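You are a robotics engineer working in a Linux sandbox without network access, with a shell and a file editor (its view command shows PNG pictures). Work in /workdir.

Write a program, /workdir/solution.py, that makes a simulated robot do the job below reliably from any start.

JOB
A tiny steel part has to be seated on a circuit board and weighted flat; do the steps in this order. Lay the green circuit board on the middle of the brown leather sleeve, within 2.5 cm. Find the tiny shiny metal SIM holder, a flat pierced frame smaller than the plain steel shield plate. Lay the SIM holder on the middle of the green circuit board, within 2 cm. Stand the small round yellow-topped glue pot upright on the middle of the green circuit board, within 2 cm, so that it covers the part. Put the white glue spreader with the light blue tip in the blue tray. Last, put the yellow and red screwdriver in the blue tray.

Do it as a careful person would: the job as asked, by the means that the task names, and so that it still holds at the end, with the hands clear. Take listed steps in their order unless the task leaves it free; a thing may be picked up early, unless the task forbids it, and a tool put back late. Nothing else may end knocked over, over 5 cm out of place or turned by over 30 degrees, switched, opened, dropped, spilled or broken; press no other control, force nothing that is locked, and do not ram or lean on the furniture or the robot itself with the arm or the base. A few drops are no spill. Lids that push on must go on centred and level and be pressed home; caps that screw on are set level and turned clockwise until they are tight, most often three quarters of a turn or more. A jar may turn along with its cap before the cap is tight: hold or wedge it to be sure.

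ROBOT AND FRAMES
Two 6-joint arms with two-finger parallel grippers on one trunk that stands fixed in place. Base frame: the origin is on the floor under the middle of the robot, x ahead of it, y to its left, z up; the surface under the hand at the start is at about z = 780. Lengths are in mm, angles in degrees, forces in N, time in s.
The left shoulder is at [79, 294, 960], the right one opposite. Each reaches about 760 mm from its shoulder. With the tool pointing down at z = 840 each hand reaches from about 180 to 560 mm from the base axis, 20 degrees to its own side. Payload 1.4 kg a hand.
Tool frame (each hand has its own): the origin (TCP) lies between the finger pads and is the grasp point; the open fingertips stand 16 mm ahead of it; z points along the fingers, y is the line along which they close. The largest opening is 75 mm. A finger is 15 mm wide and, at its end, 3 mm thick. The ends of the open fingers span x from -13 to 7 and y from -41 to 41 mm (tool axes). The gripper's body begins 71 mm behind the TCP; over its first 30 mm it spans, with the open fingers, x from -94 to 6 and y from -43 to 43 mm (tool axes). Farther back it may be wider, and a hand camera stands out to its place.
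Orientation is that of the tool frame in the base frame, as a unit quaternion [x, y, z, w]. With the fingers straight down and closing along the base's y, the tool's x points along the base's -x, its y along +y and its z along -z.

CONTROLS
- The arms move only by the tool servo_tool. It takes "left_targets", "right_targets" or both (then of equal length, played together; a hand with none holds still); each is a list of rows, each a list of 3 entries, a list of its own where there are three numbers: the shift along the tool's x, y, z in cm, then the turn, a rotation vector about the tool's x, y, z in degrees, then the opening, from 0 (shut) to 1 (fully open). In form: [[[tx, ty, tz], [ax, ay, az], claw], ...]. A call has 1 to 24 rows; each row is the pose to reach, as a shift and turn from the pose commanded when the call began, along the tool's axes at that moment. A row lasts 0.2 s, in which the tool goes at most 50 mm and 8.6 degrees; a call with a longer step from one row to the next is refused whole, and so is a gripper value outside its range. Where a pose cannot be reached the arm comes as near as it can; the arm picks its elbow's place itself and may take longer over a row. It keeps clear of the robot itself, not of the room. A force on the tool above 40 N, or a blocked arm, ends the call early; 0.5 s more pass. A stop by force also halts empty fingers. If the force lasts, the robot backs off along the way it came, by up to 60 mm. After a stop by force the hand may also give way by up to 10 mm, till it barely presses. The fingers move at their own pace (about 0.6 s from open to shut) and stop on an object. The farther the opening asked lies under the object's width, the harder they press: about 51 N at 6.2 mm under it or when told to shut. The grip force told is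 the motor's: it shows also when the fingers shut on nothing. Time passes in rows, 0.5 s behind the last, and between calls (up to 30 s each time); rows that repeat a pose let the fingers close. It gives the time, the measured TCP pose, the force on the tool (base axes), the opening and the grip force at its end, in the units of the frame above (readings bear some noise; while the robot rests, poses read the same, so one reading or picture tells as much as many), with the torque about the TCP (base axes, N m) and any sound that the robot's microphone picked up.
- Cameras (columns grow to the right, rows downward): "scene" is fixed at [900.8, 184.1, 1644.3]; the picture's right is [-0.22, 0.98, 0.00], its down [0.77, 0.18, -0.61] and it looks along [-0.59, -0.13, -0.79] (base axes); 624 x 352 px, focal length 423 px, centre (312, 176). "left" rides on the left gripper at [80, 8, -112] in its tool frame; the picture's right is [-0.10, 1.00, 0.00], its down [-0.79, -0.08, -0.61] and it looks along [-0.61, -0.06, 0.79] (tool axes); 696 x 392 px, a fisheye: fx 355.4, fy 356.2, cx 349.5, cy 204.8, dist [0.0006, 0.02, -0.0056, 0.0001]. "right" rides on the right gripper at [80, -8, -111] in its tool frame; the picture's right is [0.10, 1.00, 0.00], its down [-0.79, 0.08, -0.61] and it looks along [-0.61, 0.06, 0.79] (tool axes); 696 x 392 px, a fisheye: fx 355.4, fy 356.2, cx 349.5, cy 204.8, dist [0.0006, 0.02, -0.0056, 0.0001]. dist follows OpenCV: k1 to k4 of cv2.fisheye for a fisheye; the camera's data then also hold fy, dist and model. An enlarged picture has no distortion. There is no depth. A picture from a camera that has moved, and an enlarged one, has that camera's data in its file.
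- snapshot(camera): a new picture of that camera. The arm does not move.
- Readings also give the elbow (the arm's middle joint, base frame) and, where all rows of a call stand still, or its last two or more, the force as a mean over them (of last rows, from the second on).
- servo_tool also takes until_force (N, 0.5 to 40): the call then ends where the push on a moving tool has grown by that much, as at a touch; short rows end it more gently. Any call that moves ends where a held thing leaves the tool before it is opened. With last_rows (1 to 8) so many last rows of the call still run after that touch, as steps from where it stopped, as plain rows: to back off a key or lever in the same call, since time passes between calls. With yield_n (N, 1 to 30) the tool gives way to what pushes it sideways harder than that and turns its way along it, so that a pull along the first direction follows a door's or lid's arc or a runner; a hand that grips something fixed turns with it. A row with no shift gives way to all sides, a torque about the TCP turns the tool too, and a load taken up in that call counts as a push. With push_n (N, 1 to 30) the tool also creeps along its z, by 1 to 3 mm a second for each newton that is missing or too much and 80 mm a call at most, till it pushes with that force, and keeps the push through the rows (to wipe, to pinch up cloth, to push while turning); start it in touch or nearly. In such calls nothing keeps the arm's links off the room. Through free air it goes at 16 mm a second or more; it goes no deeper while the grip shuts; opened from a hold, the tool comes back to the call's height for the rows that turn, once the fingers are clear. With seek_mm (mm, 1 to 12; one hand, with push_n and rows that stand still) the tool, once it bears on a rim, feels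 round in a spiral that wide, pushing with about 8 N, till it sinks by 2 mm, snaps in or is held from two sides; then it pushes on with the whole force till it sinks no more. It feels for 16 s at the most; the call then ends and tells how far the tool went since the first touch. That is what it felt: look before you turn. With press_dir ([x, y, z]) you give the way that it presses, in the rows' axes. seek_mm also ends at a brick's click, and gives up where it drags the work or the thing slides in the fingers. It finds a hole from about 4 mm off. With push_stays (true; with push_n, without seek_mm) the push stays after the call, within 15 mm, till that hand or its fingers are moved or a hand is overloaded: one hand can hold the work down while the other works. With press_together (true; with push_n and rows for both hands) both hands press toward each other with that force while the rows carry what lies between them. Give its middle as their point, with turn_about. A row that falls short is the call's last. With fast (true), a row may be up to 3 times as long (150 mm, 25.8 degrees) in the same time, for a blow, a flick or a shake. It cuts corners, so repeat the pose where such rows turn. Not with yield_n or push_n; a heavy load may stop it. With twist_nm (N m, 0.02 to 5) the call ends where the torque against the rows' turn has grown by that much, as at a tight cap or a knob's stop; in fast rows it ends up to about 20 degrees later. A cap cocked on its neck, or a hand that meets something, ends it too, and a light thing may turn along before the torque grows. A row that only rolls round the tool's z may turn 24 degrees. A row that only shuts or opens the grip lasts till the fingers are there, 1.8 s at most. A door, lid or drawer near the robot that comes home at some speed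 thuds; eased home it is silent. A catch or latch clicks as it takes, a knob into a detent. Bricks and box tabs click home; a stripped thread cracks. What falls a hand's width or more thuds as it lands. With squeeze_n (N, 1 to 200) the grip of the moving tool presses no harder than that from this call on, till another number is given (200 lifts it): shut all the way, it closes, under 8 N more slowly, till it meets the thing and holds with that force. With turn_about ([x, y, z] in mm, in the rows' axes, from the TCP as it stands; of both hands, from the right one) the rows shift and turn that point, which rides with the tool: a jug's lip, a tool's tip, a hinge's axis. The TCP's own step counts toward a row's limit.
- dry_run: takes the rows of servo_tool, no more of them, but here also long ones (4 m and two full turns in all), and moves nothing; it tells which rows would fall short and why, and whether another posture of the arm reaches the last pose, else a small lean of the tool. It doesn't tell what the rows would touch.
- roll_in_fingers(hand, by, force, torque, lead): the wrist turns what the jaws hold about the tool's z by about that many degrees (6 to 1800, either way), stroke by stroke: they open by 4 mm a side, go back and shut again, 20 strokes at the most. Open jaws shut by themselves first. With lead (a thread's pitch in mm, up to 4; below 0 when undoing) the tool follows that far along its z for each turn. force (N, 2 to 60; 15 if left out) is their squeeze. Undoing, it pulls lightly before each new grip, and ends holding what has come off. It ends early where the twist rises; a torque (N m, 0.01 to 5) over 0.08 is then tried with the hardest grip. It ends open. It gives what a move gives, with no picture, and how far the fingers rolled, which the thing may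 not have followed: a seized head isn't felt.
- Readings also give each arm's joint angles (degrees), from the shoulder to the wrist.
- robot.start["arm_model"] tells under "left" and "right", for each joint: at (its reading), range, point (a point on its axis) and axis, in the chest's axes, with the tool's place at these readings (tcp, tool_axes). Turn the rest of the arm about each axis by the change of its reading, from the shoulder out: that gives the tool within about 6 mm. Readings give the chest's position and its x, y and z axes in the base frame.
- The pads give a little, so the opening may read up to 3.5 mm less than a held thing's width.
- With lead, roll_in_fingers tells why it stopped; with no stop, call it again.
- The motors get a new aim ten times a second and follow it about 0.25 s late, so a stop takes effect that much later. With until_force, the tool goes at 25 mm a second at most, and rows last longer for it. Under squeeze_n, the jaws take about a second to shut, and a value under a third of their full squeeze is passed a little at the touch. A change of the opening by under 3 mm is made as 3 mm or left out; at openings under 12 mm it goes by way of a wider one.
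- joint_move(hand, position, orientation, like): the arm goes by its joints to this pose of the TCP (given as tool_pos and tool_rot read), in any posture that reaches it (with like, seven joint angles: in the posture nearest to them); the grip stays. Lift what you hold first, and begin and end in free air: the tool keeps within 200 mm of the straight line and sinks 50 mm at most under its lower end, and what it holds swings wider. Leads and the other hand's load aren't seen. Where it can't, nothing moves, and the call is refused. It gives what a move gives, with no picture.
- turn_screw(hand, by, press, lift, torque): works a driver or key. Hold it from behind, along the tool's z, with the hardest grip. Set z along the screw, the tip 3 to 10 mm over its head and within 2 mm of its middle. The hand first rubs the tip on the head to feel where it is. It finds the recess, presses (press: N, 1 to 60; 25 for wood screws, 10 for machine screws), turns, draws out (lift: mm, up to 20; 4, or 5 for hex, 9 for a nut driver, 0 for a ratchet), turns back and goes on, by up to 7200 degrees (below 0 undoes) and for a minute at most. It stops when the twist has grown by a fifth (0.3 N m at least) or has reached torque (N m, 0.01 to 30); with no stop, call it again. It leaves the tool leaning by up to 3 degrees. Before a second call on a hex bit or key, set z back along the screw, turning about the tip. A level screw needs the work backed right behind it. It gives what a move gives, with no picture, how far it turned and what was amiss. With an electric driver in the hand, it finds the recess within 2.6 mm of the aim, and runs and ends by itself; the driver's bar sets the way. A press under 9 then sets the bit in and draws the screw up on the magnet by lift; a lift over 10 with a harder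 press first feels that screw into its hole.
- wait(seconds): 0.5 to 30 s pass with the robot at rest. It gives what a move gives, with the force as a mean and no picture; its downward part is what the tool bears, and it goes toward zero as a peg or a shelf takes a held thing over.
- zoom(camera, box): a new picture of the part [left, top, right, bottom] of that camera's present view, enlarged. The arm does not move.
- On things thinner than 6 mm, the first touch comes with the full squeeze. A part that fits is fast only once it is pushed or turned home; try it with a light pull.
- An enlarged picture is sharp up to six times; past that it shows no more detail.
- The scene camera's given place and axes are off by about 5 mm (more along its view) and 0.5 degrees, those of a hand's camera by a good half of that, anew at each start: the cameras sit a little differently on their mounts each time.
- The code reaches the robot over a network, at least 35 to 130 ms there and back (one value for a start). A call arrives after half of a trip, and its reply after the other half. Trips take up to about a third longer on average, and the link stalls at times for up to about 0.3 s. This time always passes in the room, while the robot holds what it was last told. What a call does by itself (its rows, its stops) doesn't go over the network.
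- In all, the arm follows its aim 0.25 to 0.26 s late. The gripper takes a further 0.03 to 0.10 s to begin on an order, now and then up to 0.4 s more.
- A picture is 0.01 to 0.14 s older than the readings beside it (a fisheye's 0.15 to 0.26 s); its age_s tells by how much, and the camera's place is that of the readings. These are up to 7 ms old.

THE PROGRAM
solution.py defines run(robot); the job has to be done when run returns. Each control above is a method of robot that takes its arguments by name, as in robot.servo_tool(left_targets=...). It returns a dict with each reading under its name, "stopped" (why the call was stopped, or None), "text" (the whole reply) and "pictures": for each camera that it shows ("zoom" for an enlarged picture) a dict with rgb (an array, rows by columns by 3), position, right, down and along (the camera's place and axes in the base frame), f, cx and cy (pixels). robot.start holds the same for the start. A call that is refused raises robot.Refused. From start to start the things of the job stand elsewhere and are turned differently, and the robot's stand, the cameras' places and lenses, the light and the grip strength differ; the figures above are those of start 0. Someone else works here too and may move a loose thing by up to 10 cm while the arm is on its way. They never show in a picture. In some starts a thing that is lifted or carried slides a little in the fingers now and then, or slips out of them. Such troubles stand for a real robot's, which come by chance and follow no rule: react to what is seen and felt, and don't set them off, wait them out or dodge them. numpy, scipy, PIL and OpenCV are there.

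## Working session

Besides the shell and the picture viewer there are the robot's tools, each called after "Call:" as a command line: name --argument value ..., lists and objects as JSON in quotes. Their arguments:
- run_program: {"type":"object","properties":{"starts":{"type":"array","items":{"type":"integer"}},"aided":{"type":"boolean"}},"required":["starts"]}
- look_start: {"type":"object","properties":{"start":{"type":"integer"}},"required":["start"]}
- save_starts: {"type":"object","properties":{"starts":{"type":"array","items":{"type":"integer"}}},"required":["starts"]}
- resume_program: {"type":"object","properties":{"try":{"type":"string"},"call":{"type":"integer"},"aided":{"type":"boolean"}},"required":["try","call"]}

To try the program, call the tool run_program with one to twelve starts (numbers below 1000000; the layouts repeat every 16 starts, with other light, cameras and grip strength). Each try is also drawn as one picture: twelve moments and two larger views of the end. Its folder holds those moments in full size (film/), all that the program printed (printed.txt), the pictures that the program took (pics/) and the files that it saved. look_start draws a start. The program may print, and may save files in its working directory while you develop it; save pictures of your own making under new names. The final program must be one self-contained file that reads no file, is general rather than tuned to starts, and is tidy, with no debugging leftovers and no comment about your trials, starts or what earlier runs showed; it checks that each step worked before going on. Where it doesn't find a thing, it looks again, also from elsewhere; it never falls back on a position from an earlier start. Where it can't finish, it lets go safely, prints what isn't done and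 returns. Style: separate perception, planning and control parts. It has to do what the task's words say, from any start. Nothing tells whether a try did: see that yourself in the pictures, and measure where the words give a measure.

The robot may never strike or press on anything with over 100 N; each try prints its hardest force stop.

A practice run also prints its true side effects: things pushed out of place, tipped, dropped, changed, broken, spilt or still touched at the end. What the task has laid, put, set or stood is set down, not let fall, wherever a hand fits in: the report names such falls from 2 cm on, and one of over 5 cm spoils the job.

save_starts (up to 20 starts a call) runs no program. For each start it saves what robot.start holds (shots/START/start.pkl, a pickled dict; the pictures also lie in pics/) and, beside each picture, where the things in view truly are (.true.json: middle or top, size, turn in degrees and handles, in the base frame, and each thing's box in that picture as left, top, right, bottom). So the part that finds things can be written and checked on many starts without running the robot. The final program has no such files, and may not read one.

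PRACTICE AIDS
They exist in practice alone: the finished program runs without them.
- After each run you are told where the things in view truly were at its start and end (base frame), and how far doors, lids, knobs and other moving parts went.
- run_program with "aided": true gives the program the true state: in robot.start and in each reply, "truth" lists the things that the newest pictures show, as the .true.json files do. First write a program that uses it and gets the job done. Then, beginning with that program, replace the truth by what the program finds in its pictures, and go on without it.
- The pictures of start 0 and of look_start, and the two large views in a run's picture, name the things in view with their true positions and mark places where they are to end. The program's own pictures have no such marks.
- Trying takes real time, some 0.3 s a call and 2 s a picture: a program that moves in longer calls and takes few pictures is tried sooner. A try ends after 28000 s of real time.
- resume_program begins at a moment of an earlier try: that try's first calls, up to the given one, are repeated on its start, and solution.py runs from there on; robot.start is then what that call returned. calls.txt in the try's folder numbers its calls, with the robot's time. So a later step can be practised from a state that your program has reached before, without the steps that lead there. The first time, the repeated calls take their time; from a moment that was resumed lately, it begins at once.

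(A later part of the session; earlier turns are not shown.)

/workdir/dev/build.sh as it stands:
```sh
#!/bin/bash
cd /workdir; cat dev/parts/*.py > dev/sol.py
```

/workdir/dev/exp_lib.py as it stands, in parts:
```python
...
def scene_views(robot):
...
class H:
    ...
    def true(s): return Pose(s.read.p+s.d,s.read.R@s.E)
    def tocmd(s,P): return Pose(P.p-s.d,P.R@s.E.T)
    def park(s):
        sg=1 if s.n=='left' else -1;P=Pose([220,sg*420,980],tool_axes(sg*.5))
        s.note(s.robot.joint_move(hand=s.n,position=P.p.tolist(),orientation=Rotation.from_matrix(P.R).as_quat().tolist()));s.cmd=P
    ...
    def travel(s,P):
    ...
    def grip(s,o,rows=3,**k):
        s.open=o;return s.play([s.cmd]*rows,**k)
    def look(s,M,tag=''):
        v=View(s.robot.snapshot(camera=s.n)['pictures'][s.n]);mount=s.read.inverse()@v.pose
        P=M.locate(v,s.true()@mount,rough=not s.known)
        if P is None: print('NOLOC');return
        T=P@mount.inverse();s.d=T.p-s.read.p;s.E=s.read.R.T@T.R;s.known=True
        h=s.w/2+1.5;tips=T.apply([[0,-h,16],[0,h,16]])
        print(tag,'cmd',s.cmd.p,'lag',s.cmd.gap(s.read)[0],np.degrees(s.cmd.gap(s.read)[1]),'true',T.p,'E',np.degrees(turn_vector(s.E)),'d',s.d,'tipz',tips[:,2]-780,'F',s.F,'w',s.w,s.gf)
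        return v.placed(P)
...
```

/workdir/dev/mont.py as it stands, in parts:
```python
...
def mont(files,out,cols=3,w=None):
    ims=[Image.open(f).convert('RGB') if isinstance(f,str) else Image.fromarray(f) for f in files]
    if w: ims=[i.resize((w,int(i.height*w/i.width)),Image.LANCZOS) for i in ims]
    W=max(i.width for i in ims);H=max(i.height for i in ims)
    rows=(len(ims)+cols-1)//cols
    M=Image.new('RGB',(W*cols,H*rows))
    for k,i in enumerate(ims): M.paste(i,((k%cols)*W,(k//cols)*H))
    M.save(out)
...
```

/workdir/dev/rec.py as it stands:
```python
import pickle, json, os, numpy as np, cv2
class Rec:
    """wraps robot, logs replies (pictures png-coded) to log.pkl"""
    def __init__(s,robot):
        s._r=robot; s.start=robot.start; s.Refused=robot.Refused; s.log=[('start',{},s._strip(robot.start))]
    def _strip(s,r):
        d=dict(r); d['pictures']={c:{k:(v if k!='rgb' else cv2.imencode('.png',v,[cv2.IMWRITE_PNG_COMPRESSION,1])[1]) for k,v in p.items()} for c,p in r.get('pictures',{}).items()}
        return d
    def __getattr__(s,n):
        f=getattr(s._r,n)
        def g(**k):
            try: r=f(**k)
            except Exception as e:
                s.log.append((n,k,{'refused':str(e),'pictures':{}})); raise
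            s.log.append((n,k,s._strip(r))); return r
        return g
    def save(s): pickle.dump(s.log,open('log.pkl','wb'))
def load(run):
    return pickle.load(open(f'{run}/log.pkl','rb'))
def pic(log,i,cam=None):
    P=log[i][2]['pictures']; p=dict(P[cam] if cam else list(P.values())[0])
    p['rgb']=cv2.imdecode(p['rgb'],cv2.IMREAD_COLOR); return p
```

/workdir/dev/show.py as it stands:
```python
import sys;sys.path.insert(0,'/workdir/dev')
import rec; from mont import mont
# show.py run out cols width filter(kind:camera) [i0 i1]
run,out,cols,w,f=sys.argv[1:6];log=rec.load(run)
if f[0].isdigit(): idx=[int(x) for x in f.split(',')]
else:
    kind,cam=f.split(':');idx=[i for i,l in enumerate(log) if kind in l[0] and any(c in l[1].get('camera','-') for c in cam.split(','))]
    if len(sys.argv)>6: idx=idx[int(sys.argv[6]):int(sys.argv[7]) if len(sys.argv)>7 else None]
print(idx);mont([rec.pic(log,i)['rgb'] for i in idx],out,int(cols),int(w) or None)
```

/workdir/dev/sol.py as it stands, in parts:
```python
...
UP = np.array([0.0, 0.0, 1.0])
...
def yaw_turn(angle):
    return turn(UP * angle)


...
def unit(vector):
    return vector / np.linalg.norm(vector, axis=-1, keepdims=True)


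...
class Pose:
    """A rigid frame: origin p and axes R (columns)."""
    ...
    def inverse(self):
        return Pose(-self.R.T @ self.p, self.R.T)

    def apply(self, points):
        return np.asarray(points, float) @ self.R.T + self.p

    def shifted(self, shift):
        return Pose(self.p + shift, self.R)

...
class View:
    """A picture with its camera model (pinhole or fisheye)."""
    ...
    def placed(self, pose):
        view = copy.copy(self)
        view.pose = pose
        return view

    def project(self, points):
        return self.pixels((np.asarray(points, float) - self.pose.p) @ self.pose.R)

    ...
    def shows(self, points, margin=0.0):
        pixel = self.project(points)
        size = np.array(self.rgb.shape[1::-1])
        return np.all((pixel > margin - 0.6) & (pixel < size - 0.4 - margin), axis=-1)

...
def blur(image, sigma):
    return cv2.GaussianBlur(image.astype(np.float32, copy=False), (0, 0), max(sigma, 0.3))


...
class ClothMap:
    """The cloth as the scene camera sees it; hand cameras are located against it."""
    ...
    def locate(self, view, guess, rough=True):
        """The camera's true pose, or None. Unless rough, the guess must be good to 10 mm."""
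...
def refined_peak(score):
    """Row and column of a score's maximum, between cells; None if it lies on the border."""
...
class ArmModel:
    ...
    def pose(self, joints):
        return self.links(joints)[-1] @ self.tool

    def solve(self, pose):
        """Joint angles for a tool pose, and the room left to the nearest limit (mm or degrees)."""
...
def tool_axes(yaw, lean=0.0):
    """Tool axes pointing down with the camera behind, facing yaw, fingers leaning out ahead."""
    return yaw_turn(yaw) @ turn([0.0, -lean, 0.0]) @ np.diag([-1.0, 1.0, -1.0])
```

View /workdir/out/a.png

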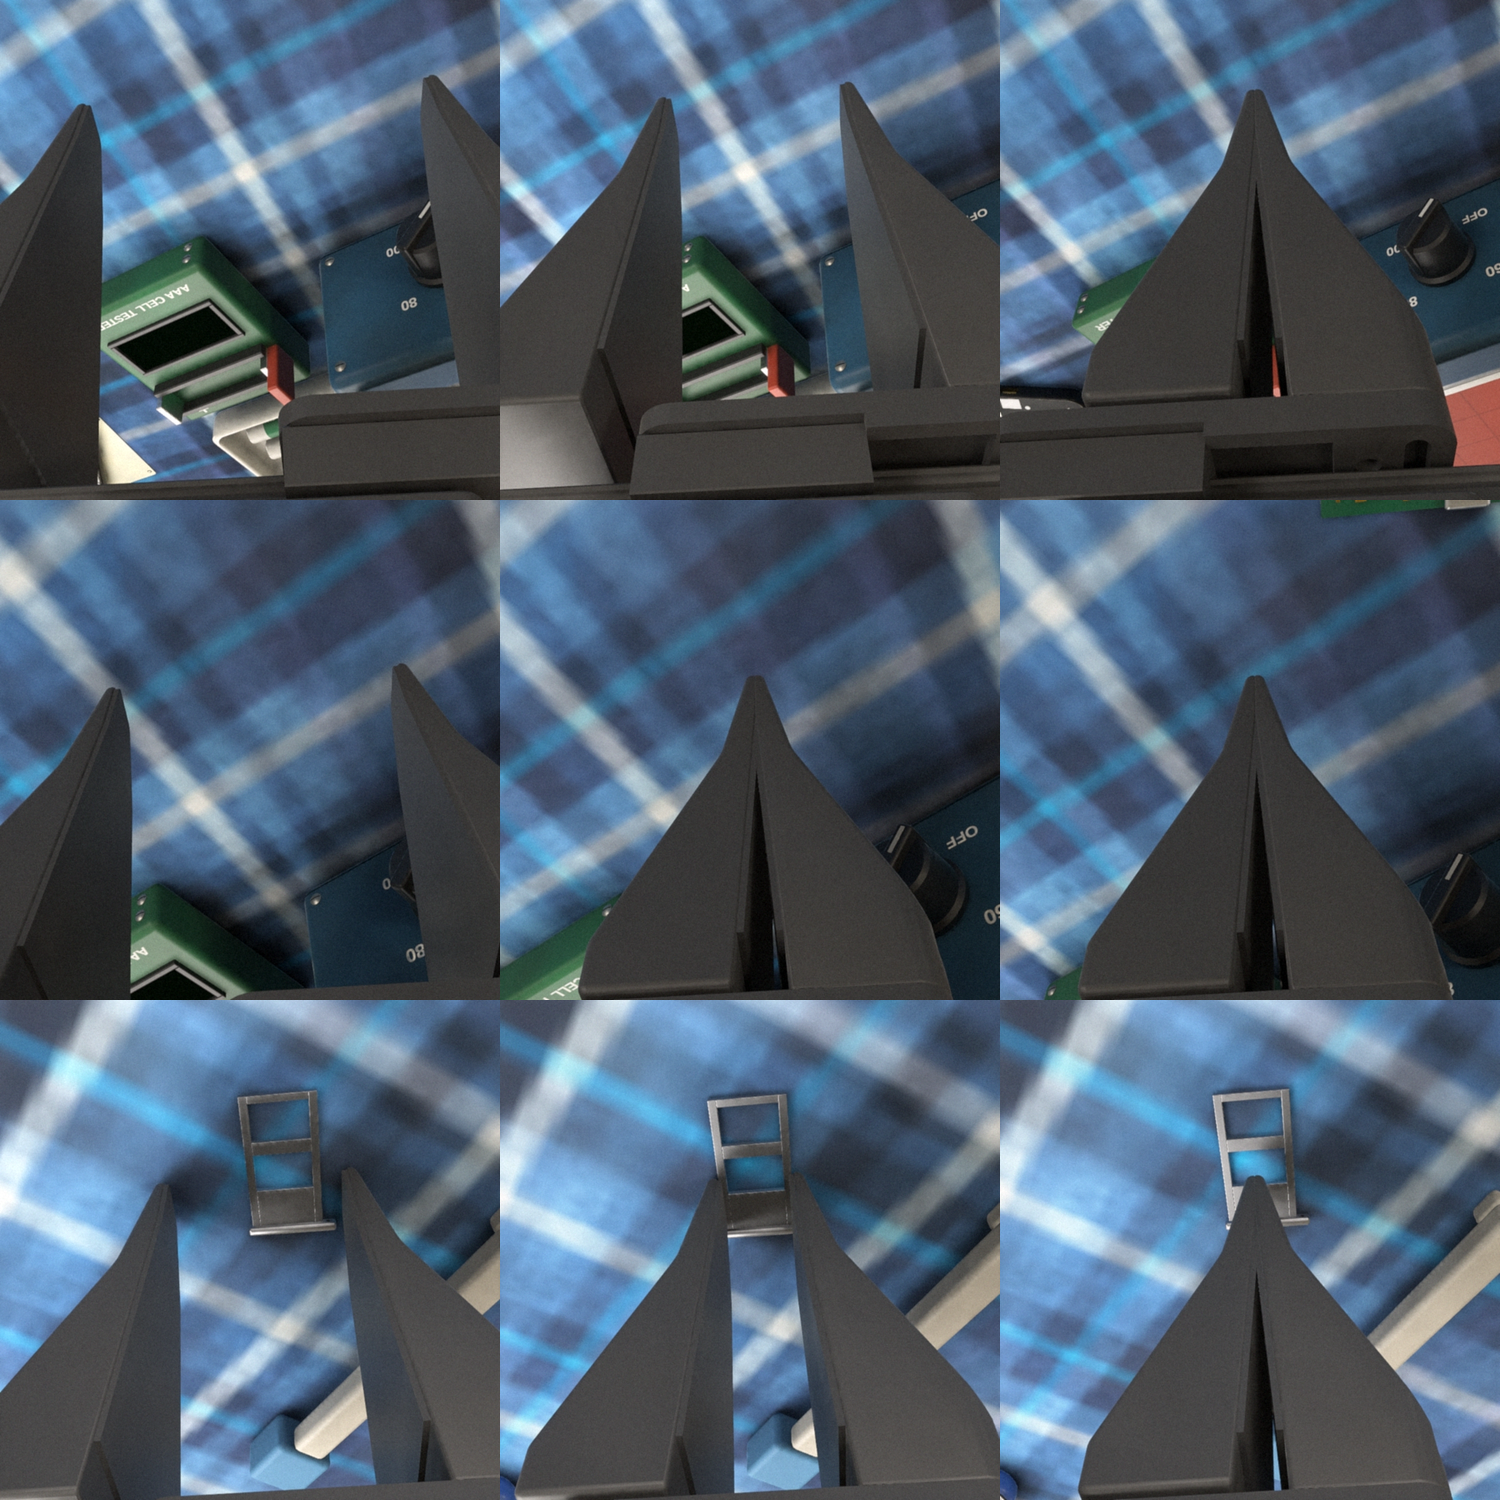

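View /workdir/out/b.png

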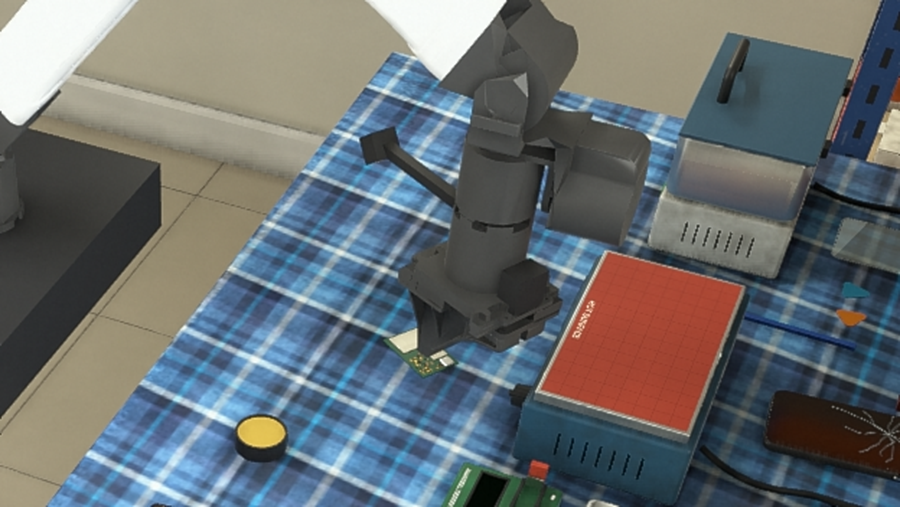

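```bash
cd /workdir
cat > solution.py <<'E'
import sys; sys.path.insert(0,'/workdir/dev')
from exp_lib import *
from rec import Rec
import pickle
def run(robot):
    robot=Rec(robot)
    try: go(robot)
    finally: robot.save()
def go(robot):
    L,R=H(robot,'left'),H(robot,'right');L.park();R.park()
    vs=scene_views(robot);M=ClothMap(vs);sv=View(robot.start['pictures']['scene'])
    out=[]
    p=np.array([400,230,890.]);v=unit(sv.pose.p-p-[0,0,80]);z=unit(-UP+v*v[2])
    L.travel(Pose(p,tool_axes(0)));L.look(M)
    for nm,Rm in (('side',np.array([np.cross(v,z),v,z]).T),('front',np.array([-v,np.cross(z,-v),z]).T)):
        G=Pose(p,Rm);print(nm,L.model.solve(G))
        L.travel(L.tocmd(G));L.look(M)
        for o in (1,0):
            L.grip(o,5);L.look(M);u=sv.project(L.true().apply([-20,0,-90]))
            zs=[robot.zoom(camera='scene',box=[u[0]-104,u[1]+a-59,u[0]+104,u[1]+a+59])['pictures']['zoom'] for a in (-50,50)]
            out.append((nm,L.true().p,L.true().R,zs))
    pickle.dump(out,open('views.pkl','wb'))
E
```

```text
(no output)
```

Call:
run_program --starts '[6]'

```text
start 6: the program ran to its end; ended at 30 s after 49 calls; force stops 0; side effects: none; picture: runs/006_start6/film.png
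truly, at the start (base frame, mm): green circuit board middle [502.0, 447.0, 781.0], turned -134.0 degrees; brown leather phone sleeve middle [479.0, 148.0, 782.0], turned -86.0 degrees; sim holder middle [406.0, 20.0, 781.0], turned 96.0 degrees; screen glue pot middle [361.0, 242.0, 786.0], turned 139.0 degrees; glue spreader middle [479.0, -1.0, 786.0], turned -43.0 degrees; parts tray top [420.0, -270.0, 783.0], turned 0.0 degrees; yellow and red screwdriver middle [688.0, 7.0, 808.0], turned -75.0 degrees; black circuit board middle [420.0, -200.0, 785.0], turned 5.0 degrees; parts tray middle [420.0, -270.0, 800.0], turned 0.0 degrees; cell tester middle [605.0, 265.0, 794.0], turned -90.0 degrees; heating plate dial middle [586.0, 373.0, 811.0], turned to 0.0 degrees (shut 0.0, open 270.0); cell tester slider middle [623.0, 293.0, 807.0], slid to -0.0 (shut 0.0, open 4.0); white corner bracket middle [595.0, 63.0, 781.0], turned -90.0 degrees; spare phone battery middle [420.0, -320.0, 786.0], turned 2.0 degrees; phone battery middle [646.0, 126.0, 786.0], turned -125.0 degrees; mobile phone middle [597.0, -126.0, 784.0], turned 2.0 degrees
truly, at the end (base frame, mm): green circuit board middle [502.0, 447.0, 781.0], turned -134.0 degrees; brown leather phone sleeve middle [479.0, 148.0, 782.0], turned -86.0 degrees; sim holder middle [406.0, 20.0, 781.0], turned 96.0 degrees; screen glue pot middle [361.0, 242.0, 786.0], turned 139.0 degrees; glue spreader middle [479.0, -1.0, 786.0], turned -43.0 degrees; parts tray top [420.0, -270.0, 783.0], turned 0.0 degrees; yellow and red screwdriver middle [688.0, 7.0, 808.0], turned -75.0 degrees; cell tester middle [605.0, 265.0, 794.0], turned -90.0 degrees; cell tester slider middle [623.0, 293.0, 807.0], slid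 to -0.0 (shut 0.0, open 4.0); heating plate dial middle [586.0, 373.0, 811.0], turned to 0.0 degrees (shut 0.0, open 270.0); white corner bracket middle [595.0, 63.0, 781.0], turned -90.0 degrees; phone battery middle [646.0, 126.0, 786.0], turned -125.0 degrees; spare phone battery middle [420.0, -320.0, 786.0], turned 2.0 degrees; steel shield plate middle [667.0, 156.0, 780.0], turned -90.0 degrees; triple-a cell middle [678.0, 265.0, 789.0], turned -90.0 degrees; parts tray middle [420.0, -270.0, 800.0], turned 0.0 degrees
truly, parts that move: heating plate dial turns from 0 (shut) to 270 (open) degrees: 0 at the start, 0 to 0 on the way, 0 at the end; cell tester slider slides from 0 (shut) to 4 (open) mm: -0 at the start, -0 to -0 on the way, -0 at the end; charger start key slides from 0 (shut) to 2 (open) mm: -0 at the start, -0 to -0 on the way, -0 at the end
 cmd [400. 230. 890.] lag [-0.1 -1.   3.9] [-0.1 -0.1 -0.1] true [402.6 231.9 890. ] E [ 0.7  1.4 -1.7] d [ 2.7  2.9 -3.9] tipz [94.5 93.4] F [0.9 0.8 0.7] w 75.0 0.0
side (array([ 0.5,  0.2,  2. ,  0.6,  2. , -0.6]), np.float64(54.261993936796586))
 cmd [397.3 227.1 893.9] lag [-0.6  0.4 -2.6] [-0.3  0.8  0.4] true [401.3 232.5 883.4] E [ 1.2  0.8 -0.8] d [ 4.6  5.  -7.9] tipz [ 70.3 108.6] F [ 3.2 -2.8 -0.5] w 75.0 0.1
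 cmd [397.3 227.1 893.9] lag [-0.7  0.4 -2.7] [-0.3  0.8  0.4] true [401.1 232.6 883.4] E [ 1.3  0.8 -0.8] d [ 4.5  5.1 -7.8] tipz [ 70.3 108.6] F [ 3.4 -2.1 -0.2] w 75.0 0.0
 cmd [397.3 227.1 893.9] lag [ 0.1  0.4 -1.9] [-0.   0.3  0.4] true [402.  232.6 884.2] E [ 1.2  0.8 -0.9] d [ 4.6  5.1 -7.8] tipz [89.6 91.1] F [ 3.4 -1.6 -0.3] w 0.0 39.0
front (array([0.3, 0.1, 2.1, 0.6, 2. , 0.8]), np.float64(54.85868839567762))
 cmd [395.4 224.9 897.8] lag [-0.4 -1.  -3.1] [ 0.5  0.3 -0.4] true [398.3 226.9 889. ] E [-0.2  1.5 -0.5] d [ 3.3  3.  -5.7] tipz [95.1 95.2] F [ 1.5 -1.5 -1.5] w 0.0 39.3
 cmd [395.4 224.9 897.8] lag [-0.3 -0.5 -3.1] [ 0.3  0.3 -0.3] true [398.3 227.6 888.9] E [-0.2  1.6 -0.5] d [ 3.2  3.2 -5.8] tipz [93.9 96.3] F [ 0.1 -2.1 -0.9] w 75.0 0.0
 cmd [395.4 224.9 897.8] lag [-0.3 -0.5 -3.1] [ 0.2  0.3 -0.1] true [398.3 227.5 888.8] E [-0.2  1.6 -0.5] d [ 3.2  3.1 -5.9] tipz [94.9 95. ] F [-0.2 -0.6 -0.8] w 0.0 38.5
```

```bash
cd /workdir; cat > dev/t3.py <<'E'
import sys,pickle;sys.path.insert(0,'dev')
from sol import *; from mont import mont
ims=[]
for nm,p,R,zs in pickle.load(open('runs/006_start6/views.pkl','rb')):
    T=Pose(p,R);s=0.45
    Z,A=np.meshgrid(np.arange(-230,30,s),np.arange(-150,130,s),indexing='ij')
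    P=np.dstack([A,0*A,Z]) if nm=='side' else np.dstack([0*A-30,A+10,Z])
    out=np.zeros(A.shape+(3,),np.uint8)
    for z in zs:
        v=View(z);W=T.apply(P);m=v.shows(W);out[m]=cv2.remap(v.rgb,v.project(W).astype(np.float32),None,cv2.INTER_LINEAR)[m]
    out=(255*(out/255.)**.65).astype(np.uint8)
    for z in range(-220,30,20):
        y=int((z+230)/s);out[y,::3]=(255,255,0);cv2.putText(out,str(z),(0,y),0,.4,(255,255,0))
    for a in range(-140,130,20):
        x=int((a+150-(0 if nm=='side' else 10))/s);out[::3,x]=(255,255,0);cv2.putText(out,str(a),(x,out.shape[0]-3),0,.4,(255,255,0))
    ims.append(out)
mont(ims,'out/a.png',2)
E
python3 dev/t3.py
```

```text
(no output)
```

View /workdir/out/a.png

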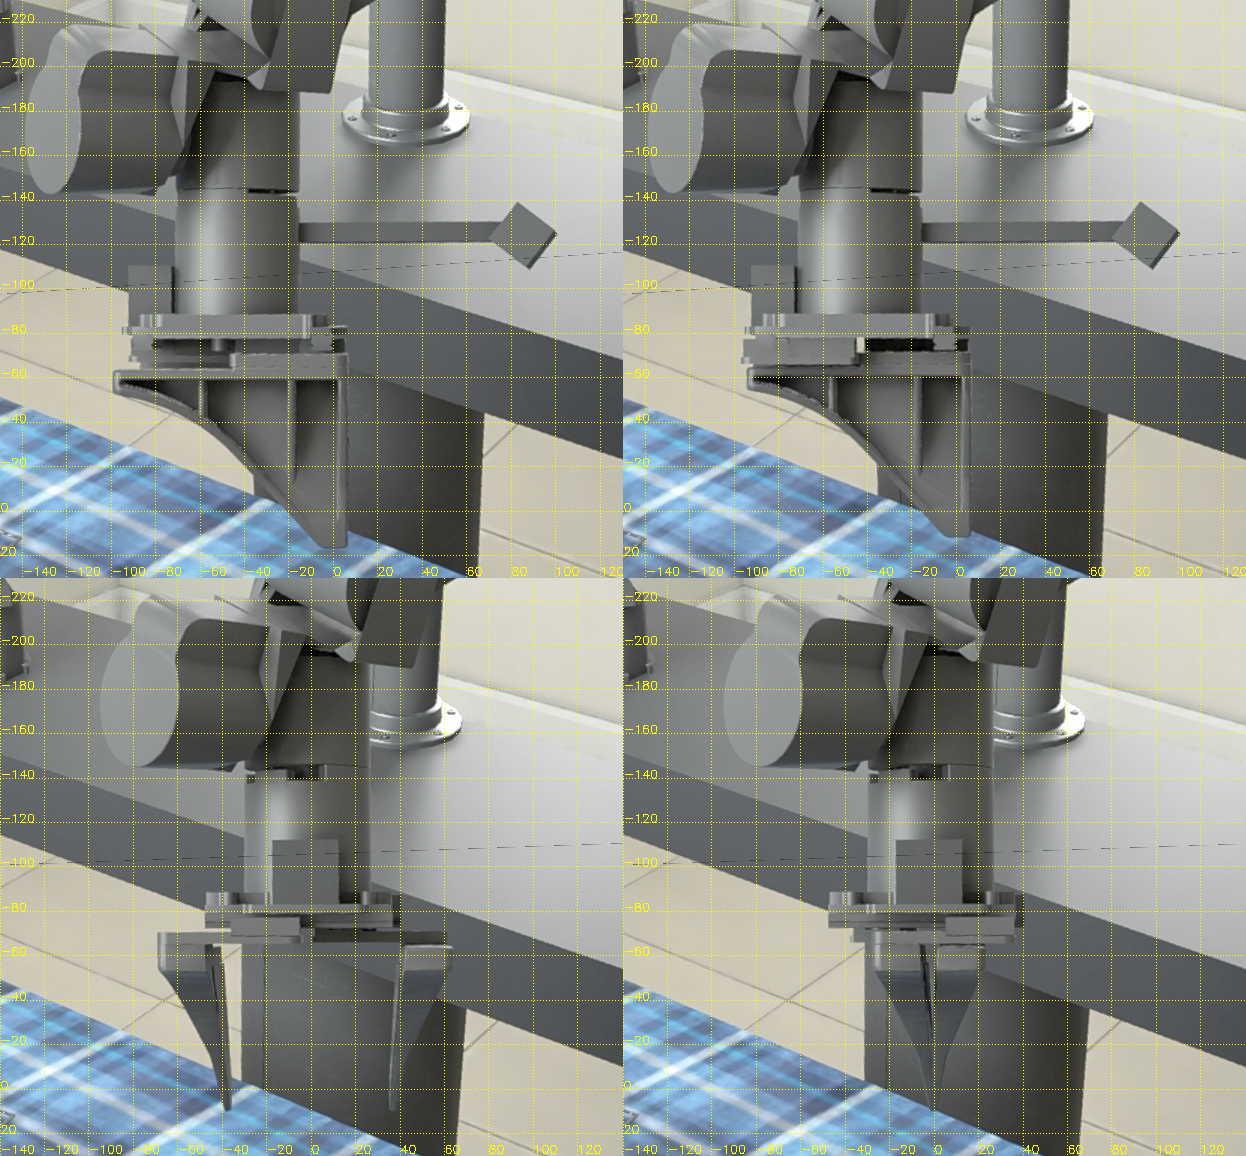

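```bash
cd /workdir
cat > dev/t4.py <<'E'
import sys,pickle;sys.path.insert(0,'dev')
from sol import *; from mont import mont; import rec
def crop(views,c,yaw,z,hx,hy,s,g):
    A,B=np.meshgrid(np.arange(-hx,hx,s),np.arange(-hy,hy,s))
    W=np.dstack([A,B,0*A])@yaw_turn(np.radians(yaw)).T+[c[0],c[1],z];out=np.zeros(A.shape+(3,),np.uint8)
    for v in views:
        m=v.shows(W);out[m]=cv2.remap(v.rgb,v.project(W).astype(np.float32),None,cv2.INTER_CUBIC,borderMode=cv2.BORDER_REPLICATE)[m]
    for a in range(-(hx//g)*g,hx,g):
        x=int((a+hx)/s);out[::4,x]=(255,255,0);cv2.putText(out,str(a),(x,10),0,.35,(255,255,0))
    for a in range(-(hy//g)*g,hy,g):
        y=int((a+hy)/s);out[y,::4]=(255,255,0);cv2.putText(out,str(a),(0,y),0,.35,(255,255,0))
    return out
log=rec.load('runs/004_start4');T={t['name']:t for t in log[0][2]['truth'] if 'centre' in t}
vs=[View(rec.pic(log,i)) for i,l in enumerate(log) if l[0]=='zoom' and l[1]['camera']=='scene'];M=ClothMap(vs)
def hv(i):
    v=View(rec.pic(log,i));return [v.placed(M.locate(v,v.pose))]
g=lambda n:(T[n]['centre'],T[n]['yaw'])
ims=[crop(hv(38),*g('sim holder'),781.3,25,25,.1,5),crop(hv(26),*g('green circuit board'),781,40,40,.16,10),crop(hv(30),*g('screen glue pot'),793,32,32,.128,5),
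 crop(hv(44),*g('glue spreader'),792,70,25,.28,10),crop(vs,*g('glue spreader'),792,70,25,.28,10),crop(vs,*g('yellow and red screwdriver'),808,90,32,.36,10)]
mont(ims,'out/a.png',3)
from PIL import Image;Image.open('out/a.png').crop((0,0,1500,690)).save('out/a.png')
E
python3 dev/t4.py
```

```text
(no output)
```

View /workdir/out/a.png

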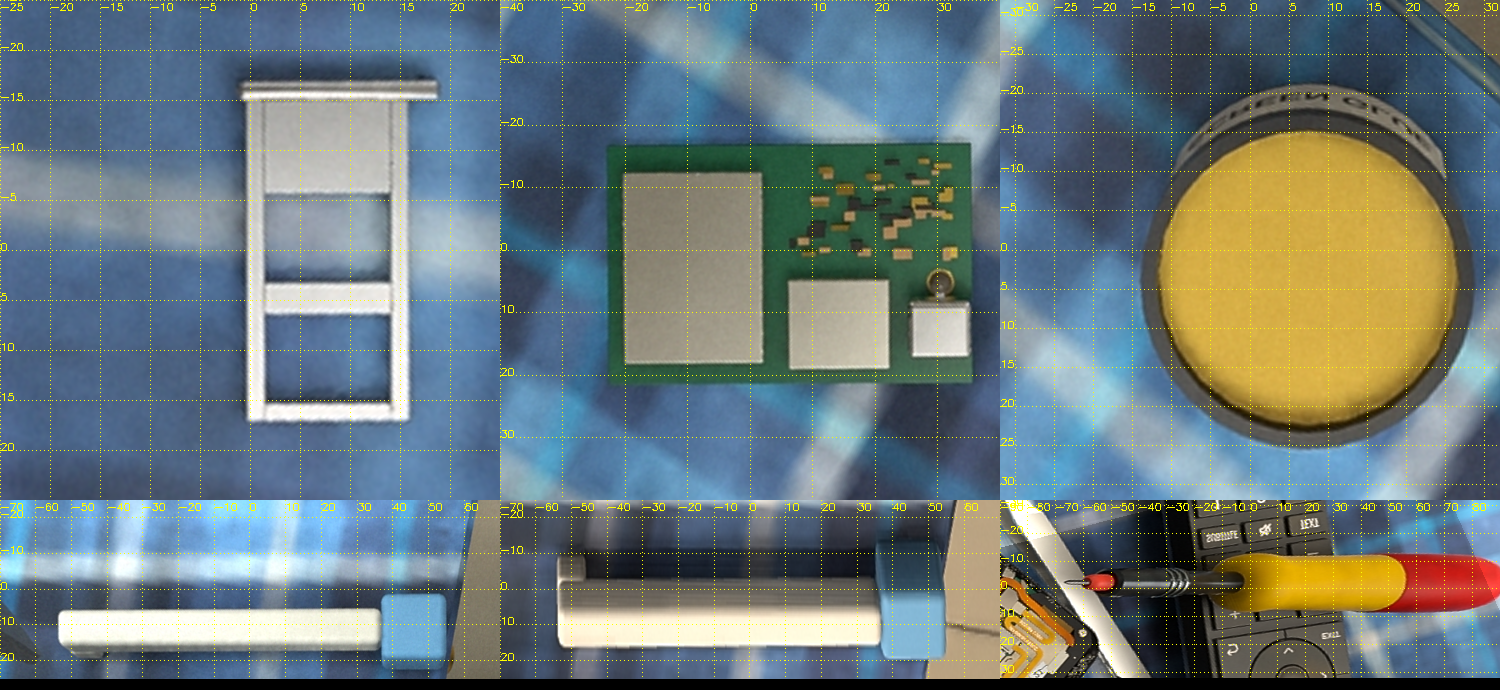

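```bash
cd /workdir; cat > dev/parts/30_gripper.py <<'E'

# ======================================================================================
# Perception: the gripper in its own camera
# ======================================================================================

TIP_Z = 16.0
FULL_OPENING = 75.0
FINGER_SECTIONS = np.array([
    # z, front x, back x, outer y (from the pad's face)
    [16.0, 6.0, -6.0, 2.4],
    [0.0, 6.5, -20.0, 6.0],
    [-16.0, 6.5, -35.0, 13.0],
    [-36.0, 6.5, -58.0, 22.0],
    [-50.0, 6.5, -94.0, 27.0],
    [-68.0, 6.5, -94.0, 27.0]])
FINGER_OUTLINE = np.array([
    [6.5, 5.6, 2.0], [6.3, 2.1, 15.2], [5.6, 1.4, 16.0], [5.2, 0.0, 16.0],
    [-5.0, 0.0, 16.0], [-19.0, 0.0, 1.5]])


def finger_points(points, side, width):
    """Points of a finger in the tool frame, for an opening of that width."""
    return (np.asarray(points, float) + [0.0, width / 2, 0.0]) * [1.0, side, 1.0]


def along_path(corners, spacing):
    """Evenly spaced points on a polyline, and its direction at each."""
    points, directions = [], []
    for a, b in itertools.pairwise(np.asarray(corners, float)):
        count = max(1, int(round(np.linalg.norm(b - a) / spacing)))
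        points += [a + (b - a) * (k + 0.5) / count for k in range(count)]
        directions += [unit(b - a)] * count
    return np.array(points), np.array(directions)


def gripper_mask(view, mount, width, pad):
    """The pixels of a hand camera's picture that the gripper covers, grown by pad (mm)."""
    mask = np.zeros(view.rgb.shape[:2], np.uint8)
    to_camera = mount.inverse()
    rings = [[[x, y, z] for x in (front + pad, back - pad) for y in (-pad, outer + pad)]
             for z, front, back, outer in FINGER_SECTIONS + [pad, 0, 0, 0]]
    solids = [finger_points(a + b, side, width) for side in (-1, 1) for a, b in itertools.pairwise(rings)]
    solids.append(list(itertools.product((-94, 9), (-66, -33, 0, 33, 66), (-62, -90))))
    for solid in solids:
        pixel = np.clip(view.pixels(to_camera.apply(solid)), -3000, 3000).astype(np.int32)
        cv2.fillConvexPoly(mask, cv2.convexHull(pixel), 1)
    return mask


def fit_mount(view, mount, width):
    """The camera's place on the tool, corrected so that the open fingertips fit their picture."""
    image = blur(np.sqrt(view.rgb.astype(np.float32)), 1.0)
    image -= 0.8 * blur(image, 4.0)
    field = np.stack(edge_field(image, 0.035), axis=-1)
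    places, pixels = [], []
    for side in (-1, 1):
        points, directions = along_path(finger_points(FINGER_OUTLINE, side, width), 0.25)
        pixel = view.pixels(mount.inverse().apply(points))
        tangent = view.pixels(mount.inverse().apply(points + 0.1 * directions)) - pixel
        doubled = 2 * np.arctan2(tangent[:, 0], tangent[:, 1]) + np.pi
        corner = np.floor(pixel.min(0)) - 3
        columns, rows = (pixel - corner).T.round().astype(int)
        template = np.zeros((rows.max() + 4, columns.max() + 4, 2), np.float32)
        np.add.at(template, (rows, columns), np.stack([np.cos(doubled), np.sin(doubled)], 1) / len(rows))
        reach = int(0.06 * view.focal[0])
        padded = np.pad(field, ((reach * 3,) * 2, (reach * 3,) * 2, (0, 0)))
        left, upper = (corner + 2 * reach).astype(int)
        window = padded[upper:upper + template.shape[0] + 2 * reach, left:left + template.shape[1] + 2 * reach]
        score = cv2.matchTemplate(window, blur(template, 1.0), cv2.TM_CCORR)
        peak = refined_peak(score)
        fit_mount.scores.append(score.max())
        if peak is None or score.max() < 0.25:
            return None
        places.append(points.mean(0))
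        pixels.append(view.pixels(mount.inverse().apply(places[-1])) + peak[::-1] - reach)
    shift = least_squares(
        lambda s: (view.pixels(mount.shifted(s).inverse().apply(places)) - pixels).ravel(), np.zeros(3))
    fit_mount.res = shift.fun
    return mount.shifted(shift.x) if np.linalg.norm(shift.x) < 13 else None
fit_mount.scores=[]

def edge_field(image, floor):
    """Edge direction as cos and sin of twice the normal's angle, fading out below the floor."""
    d_row = cv2.Sobel(image, cv2.CV_32F, 0, 1, scale=1 / 8)
    d_column = cv2.Sobel(image, cv2.CV_32F, 1, 0, scale=1 / 8)
    rr, cc, rc = (np.mean(a * b, axis=-1) for a, b in ((d_row, d_row), (d_column, d_column), (d_row, d_column)))
    total = rr + cc + floor ** 2
    return (rr - cc) / total, 2 * rc / total

E
dev/build.sh; cat > dev/t5.py <<'E'
import sys,pickle;sys.path.insert(0,'dev')
from sol import *; from mont import mont; import rec
np.set_printoptions(precision=2,suppress=True,linewidth=200)
def last(log,i,h):
    while h+'_tool_pos' not in log[i][2]: i-=1
    r=log[i][2];return Pose(r[h+'_tool_pos'],Rotation.from_quat(r[h+'_tool_rot']).as_matrix()),r[h+'_grip_width']
ims=[]
for run in ['runs/004_start4','runs/004_start7','runs/004_start10','runs/005_start10']:
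    log=rec.load(run)
    for i,l in enumerate(log):
        if l[0]=='zoom' and l[1]['camera']!='scene':
            h=l[1]['camera'];T,w=last(log,i,h);v=View(rec.pic(log,i));m=T.inverse()@v.pose
            if w<30:continue
            fit_mount.scores=[];f=fit_mount(v,m,w)
            print(run[-10:],h,i,w,None if f is None else f.p-m.p,np.array(fit_mount.scores),fit_mount.res.max().round(1))
            if f is not None and l[1]['box'][0]==230 and len(ims)<6 and (w>70):
                im=cv2.resize(v.rgb,None,fx=3,fy=3,interpolation=cv2.INTER_CUBIC);im=(255*(im/255)**.6).astype(np.uint8);cs=[]
                for s in (-1,1):
                    px=(v.pixels(f.inverse().apply(along_path(finger_points(FINGER_OUTLINE,s,w),.7)[0]))+.5)*3
                    for u in px: cv2.circle(im,(int(u[0]),int(u[1])),1,(255,0,0),-1)
                    c=px.mean(0).astype(int);cs.append(np.pad(im,((200,200),(200,200),(0,0)))[c[1]-0:c[1]+500,c[0]+80:c[0]+320])
                ims.append(np.hstack(cs))
mont(ims,'out/a.png',3)
E
python3 dev/t5.py
```

```text
004_start4 left 26 75.1 [ 5.89  1.85 -2.12] [0.86 0.78] 2.5
004_start4 left 30 75.1 [ 5.81  1.53 -1.64] [0.88 0.83] 3.8
004_start4 left 34 75.1 [ 5.82  1.96 -1.78] [0.85 0.69] 2.6
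004_start4 left 38 75.1 [ 5.06  1.68 -2.46] [0.87 0.87] 0.3
004_start4 left 40 75.1 [ 6.96  2.03 -0.79] [0.83 0.78] 0.0
004_start4 right 44 75.1 [-0.49  1.41 -4.4 ] [0.74 0.87] 2.1
004_start4 right 48 75.1 [ 0.26  1.65 -4.67] [0.84 0.84] 2.4
004_start4 right 50 75.1 [ 0.64  2.02 -4.66] [0.77 0.72] 0.8
004_start7 left 27 75.0 [ 0.11 -3.65  5.62] [0.81 0.87] 1.9
004_start7 left 31 75.0 [ 0.34 -3.66  6.21] [0.75 0.86] 2.5
004_start7 left 35 75.0 [ 0.48 -3.45  5.65] [0.69 0.78] 2.4
004_start7 left 39 75.0 [ 0.22 -3.09  5.14] [0.74 0.81] 0.8
004_start7 left 41 75.0 [ 0.14 -3.9   6.5 ] [0.78 0.82] 3.0
004_start7 right 45 75.0 [ 4.26 -1.76 -3.02] [0.76 0.79] 7.9
004_start7 right 49 75.0 [ 3.95 -2.42 -3.39] [0.8  0.73] 4.8
004_start7 right 51 75.0 [ 2.67 -2.68 -3.15] [0.76 0.78] 6.2
04_start10 left 25 75.0 [ 2.92 -1.68 -1.37] [0.66 0.81] 2.1
04_start10 left 29 75.0 [ 3.06 -1.78 -1.11] [0.71 0.86] 2.7
04_start10 left 33 75.0 [ 2.28 -1.85 -2.08] [0.86 0.72] 0.0
04_start10 left 37 75.0 [ 2.65 -2.25 -1.51] [0.61 0.83] 1.9
04_start10 left 39 75.0 [ 2.81 -1.12 -1.06] [0.74 0.77] 4.1
04_start10 right 43 75.0 [1.48 2.22 1.03] [0.9  0.71] 1.4
04_start10 right 47 75.0 [1.81 2.59 0.61] [0.9  0.88] 0.1
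04_start10 right 49 75.0 [2.2  2.58 0.46] [0.88 0.63] 0.2
05_start10 left 25 75.0 [ 2.81 -1.94 -1.72] [0.78 0.79] 1.2
05_start10 left 28 38.1 [ 2.52 -2.05 -2.27] [0.81 0.83] 0.4
05_start10 left 59 59.8 [ 2.84 -1.81 -1.33] [0.77 0.73] 1.9
05_start10 left 98 38.1 [ 2.62 -1.42 -2.35] [0.75 0.73] 0.1
```

View /workdir/out/a.png

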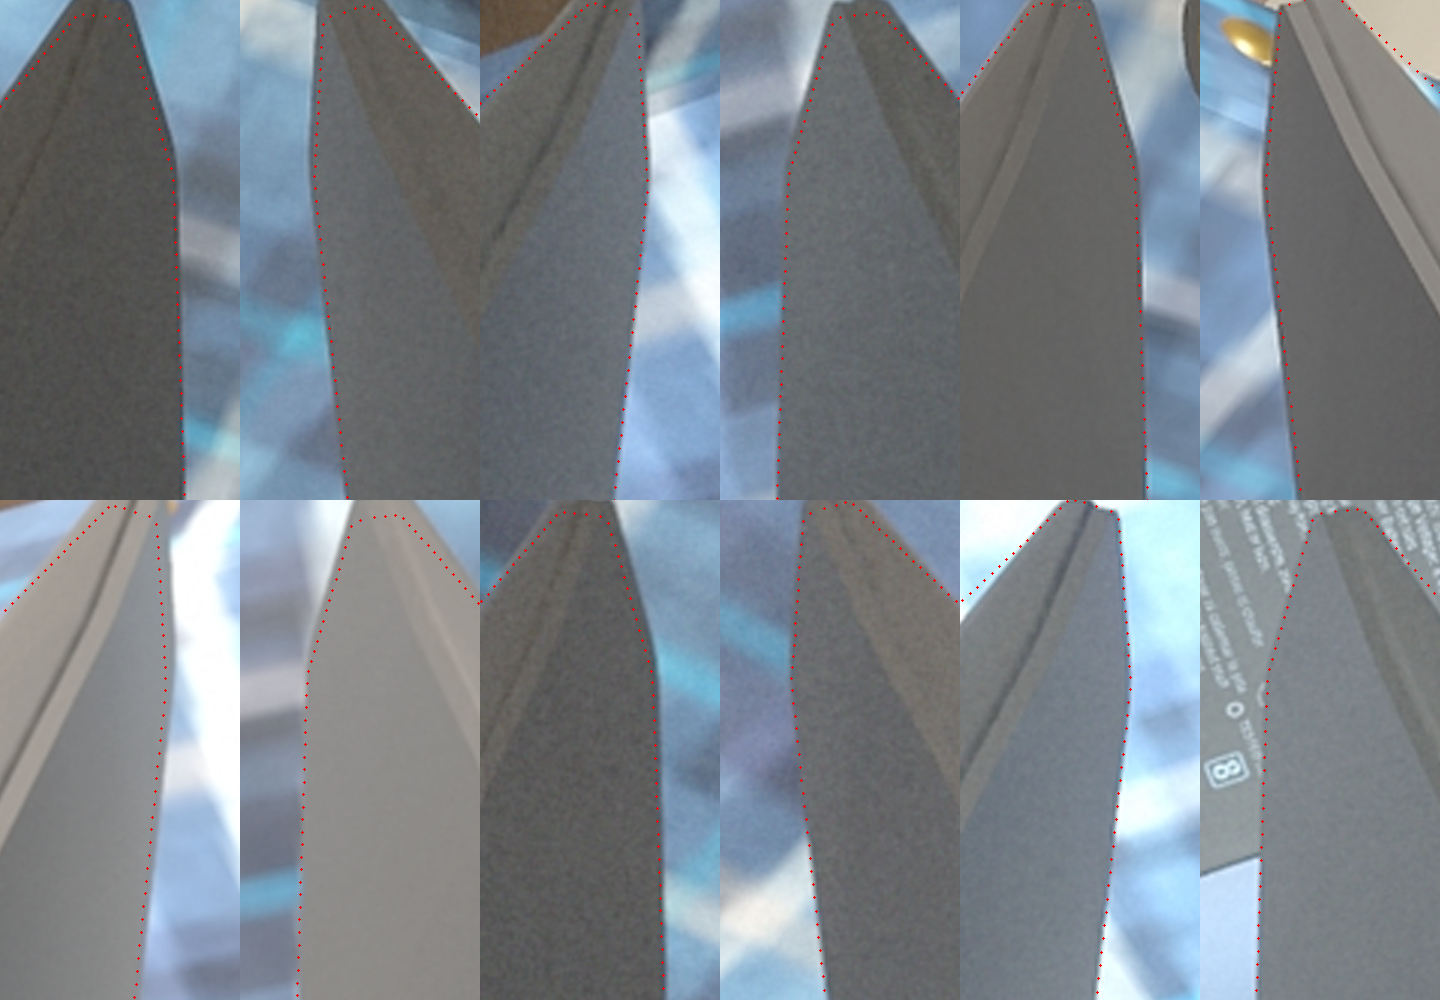

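```bash
cd /workdir; cat > dev/t6.py <<'E'
import sys,pickle;sys.path.insert(0,'dev')
from sol import *; import rec
from scipy.optimize import minimize
np.set_printoptions(precision=2,suppress=True,linewidth=200)
def last(log,i,h):
    while h+'_tool_pos' not in log[i][2]: i-=1
    r=log[i][2];return Pose(r[h+'_tool_pos'],Rotation.from_quat(r[h+'_tool_rot']).as_matrix()),r[h+'_grip_width']
D=[]
for run in ['runs/004_start4','runs/004_start7','runs/004_start10','runs/005_start10']:
    log=rec.load(run)
    for i,l in enumerate(log):
        if l[0]=='zoom' and l[1]['camera']!='scene':
            h=l[1]['camera'];T,w=last(log,i,h);v=View(rec.pic(log,i));m=T.inverse()@v.pose
            if w<30:continue
            f=fit_mount(v,m,w);im=blur(np.sqrt(v.rgb.astype(np.float32)),1.0);im-=.8*blur(im,4)
            a,b=edge_field(im,0.12);D.append((run[-8:]+h,v,m,f.p-m.p,w,blur(a,1),blur(b,1)))
def outline(x): return np.array([[6.5,x[0],2],[6.3,x[1],15.2],[x[2],x[3],16],[x[2]+x[7],0,16],[x[4],0,16],[x[5],x[6],1.5]])
def score(x,d,s):
    _,v,m,_,w,a,b=d;O=outline(x);tot=0;inv=m.shifted(s).inverse()
    for side in(-1,1):
        Q=v.pixels(inv.apply(finger_points(O,side,w)))
        for k,wt in enumerate([1,.3,.6,.8,.8]):
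            P=Q[k]+(Q[k+1]-Q[k])*np.linspace(.1,.9,12)[:,None];t=Q[k+1]-Q[k];db=2*np.arctan2(t[0],t[1])+np.pi
            tot+=wt*(np.cos(db)*ndimage.map_coordinates(a,P.T[::-1],order=1)+np.sin(db)*ndimage.map_coordinates(b,P.T[::-1],order=1)).mean()
    return tot/7
x=np.array([5.6,2.1,5.6,1.4,-5,-19,0,-.4]);S=[d[3].copy() for d in D]
for it in range(3):
    for k,d in enumerate(D):
        S[k]=min((minimize(lambda s:-score(x,d,s),S[k]+o,method='Nelder-Mead',options=dict(initial_simplex=S[k]+o+np.vstack([np.zeros(3),np.eye(3)*.5]),xatol=.03,fatol=1e-3)) for o in np.array([[0,0,0],[-.6,0,-.5],[.6,0,.5]])),key=lambda r:r.fun).x
    x=minimize(lambda x:-np.mean([score(x,d,s) for d,s in zip(D,S)]),x,method='Powell',options=dict(maxiter=2,xtol=.03)).x
    print(x,np.mean([score(x,d,s) for d,s in zip(D,S)]))
for n in sorted(set(d[0] for d in D)):
    s=np.array([s for d,s in zip(D,S) if d[0]==n]);print(n,s.mean(0),s.std(0))
E
time python3 dev/t6.py
```

```text
[  4.66   2.28   5.84   1.85  -5.03 -17.32  -0.13  -0.63] 0.7177399618924261
[  4.62   2.3    5.96   1.96  -5.   -17.4   -0.16  -0.81] 0.7278800452012985
[  4.64   2.3    5.97   1.97  -5.15 -17.31  -0.17  -0.76] 0.7296552621337289
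4_start4left [ 5.55  1.84 -3.03] [0.51 0.15 0.42]
4_start4right [-0.12  1.79 -5.78] [0.42 0.21 0.04]
4_start7left [ 0.19 -3.62  5.39] [0.14 0.27 0.25]
4_start7right [ 2.8  -2.42 -5.15] [0.55 0.37 0.32]
_start10left [ 2.49 -1.87 -2.45] [0.13 0.32 0.12]
_start10right [1.89 2.51 0.43] [0.36 0.16 0.17]
real	0m8.554s
user	0m8.525s
sys	0m0.220s
```

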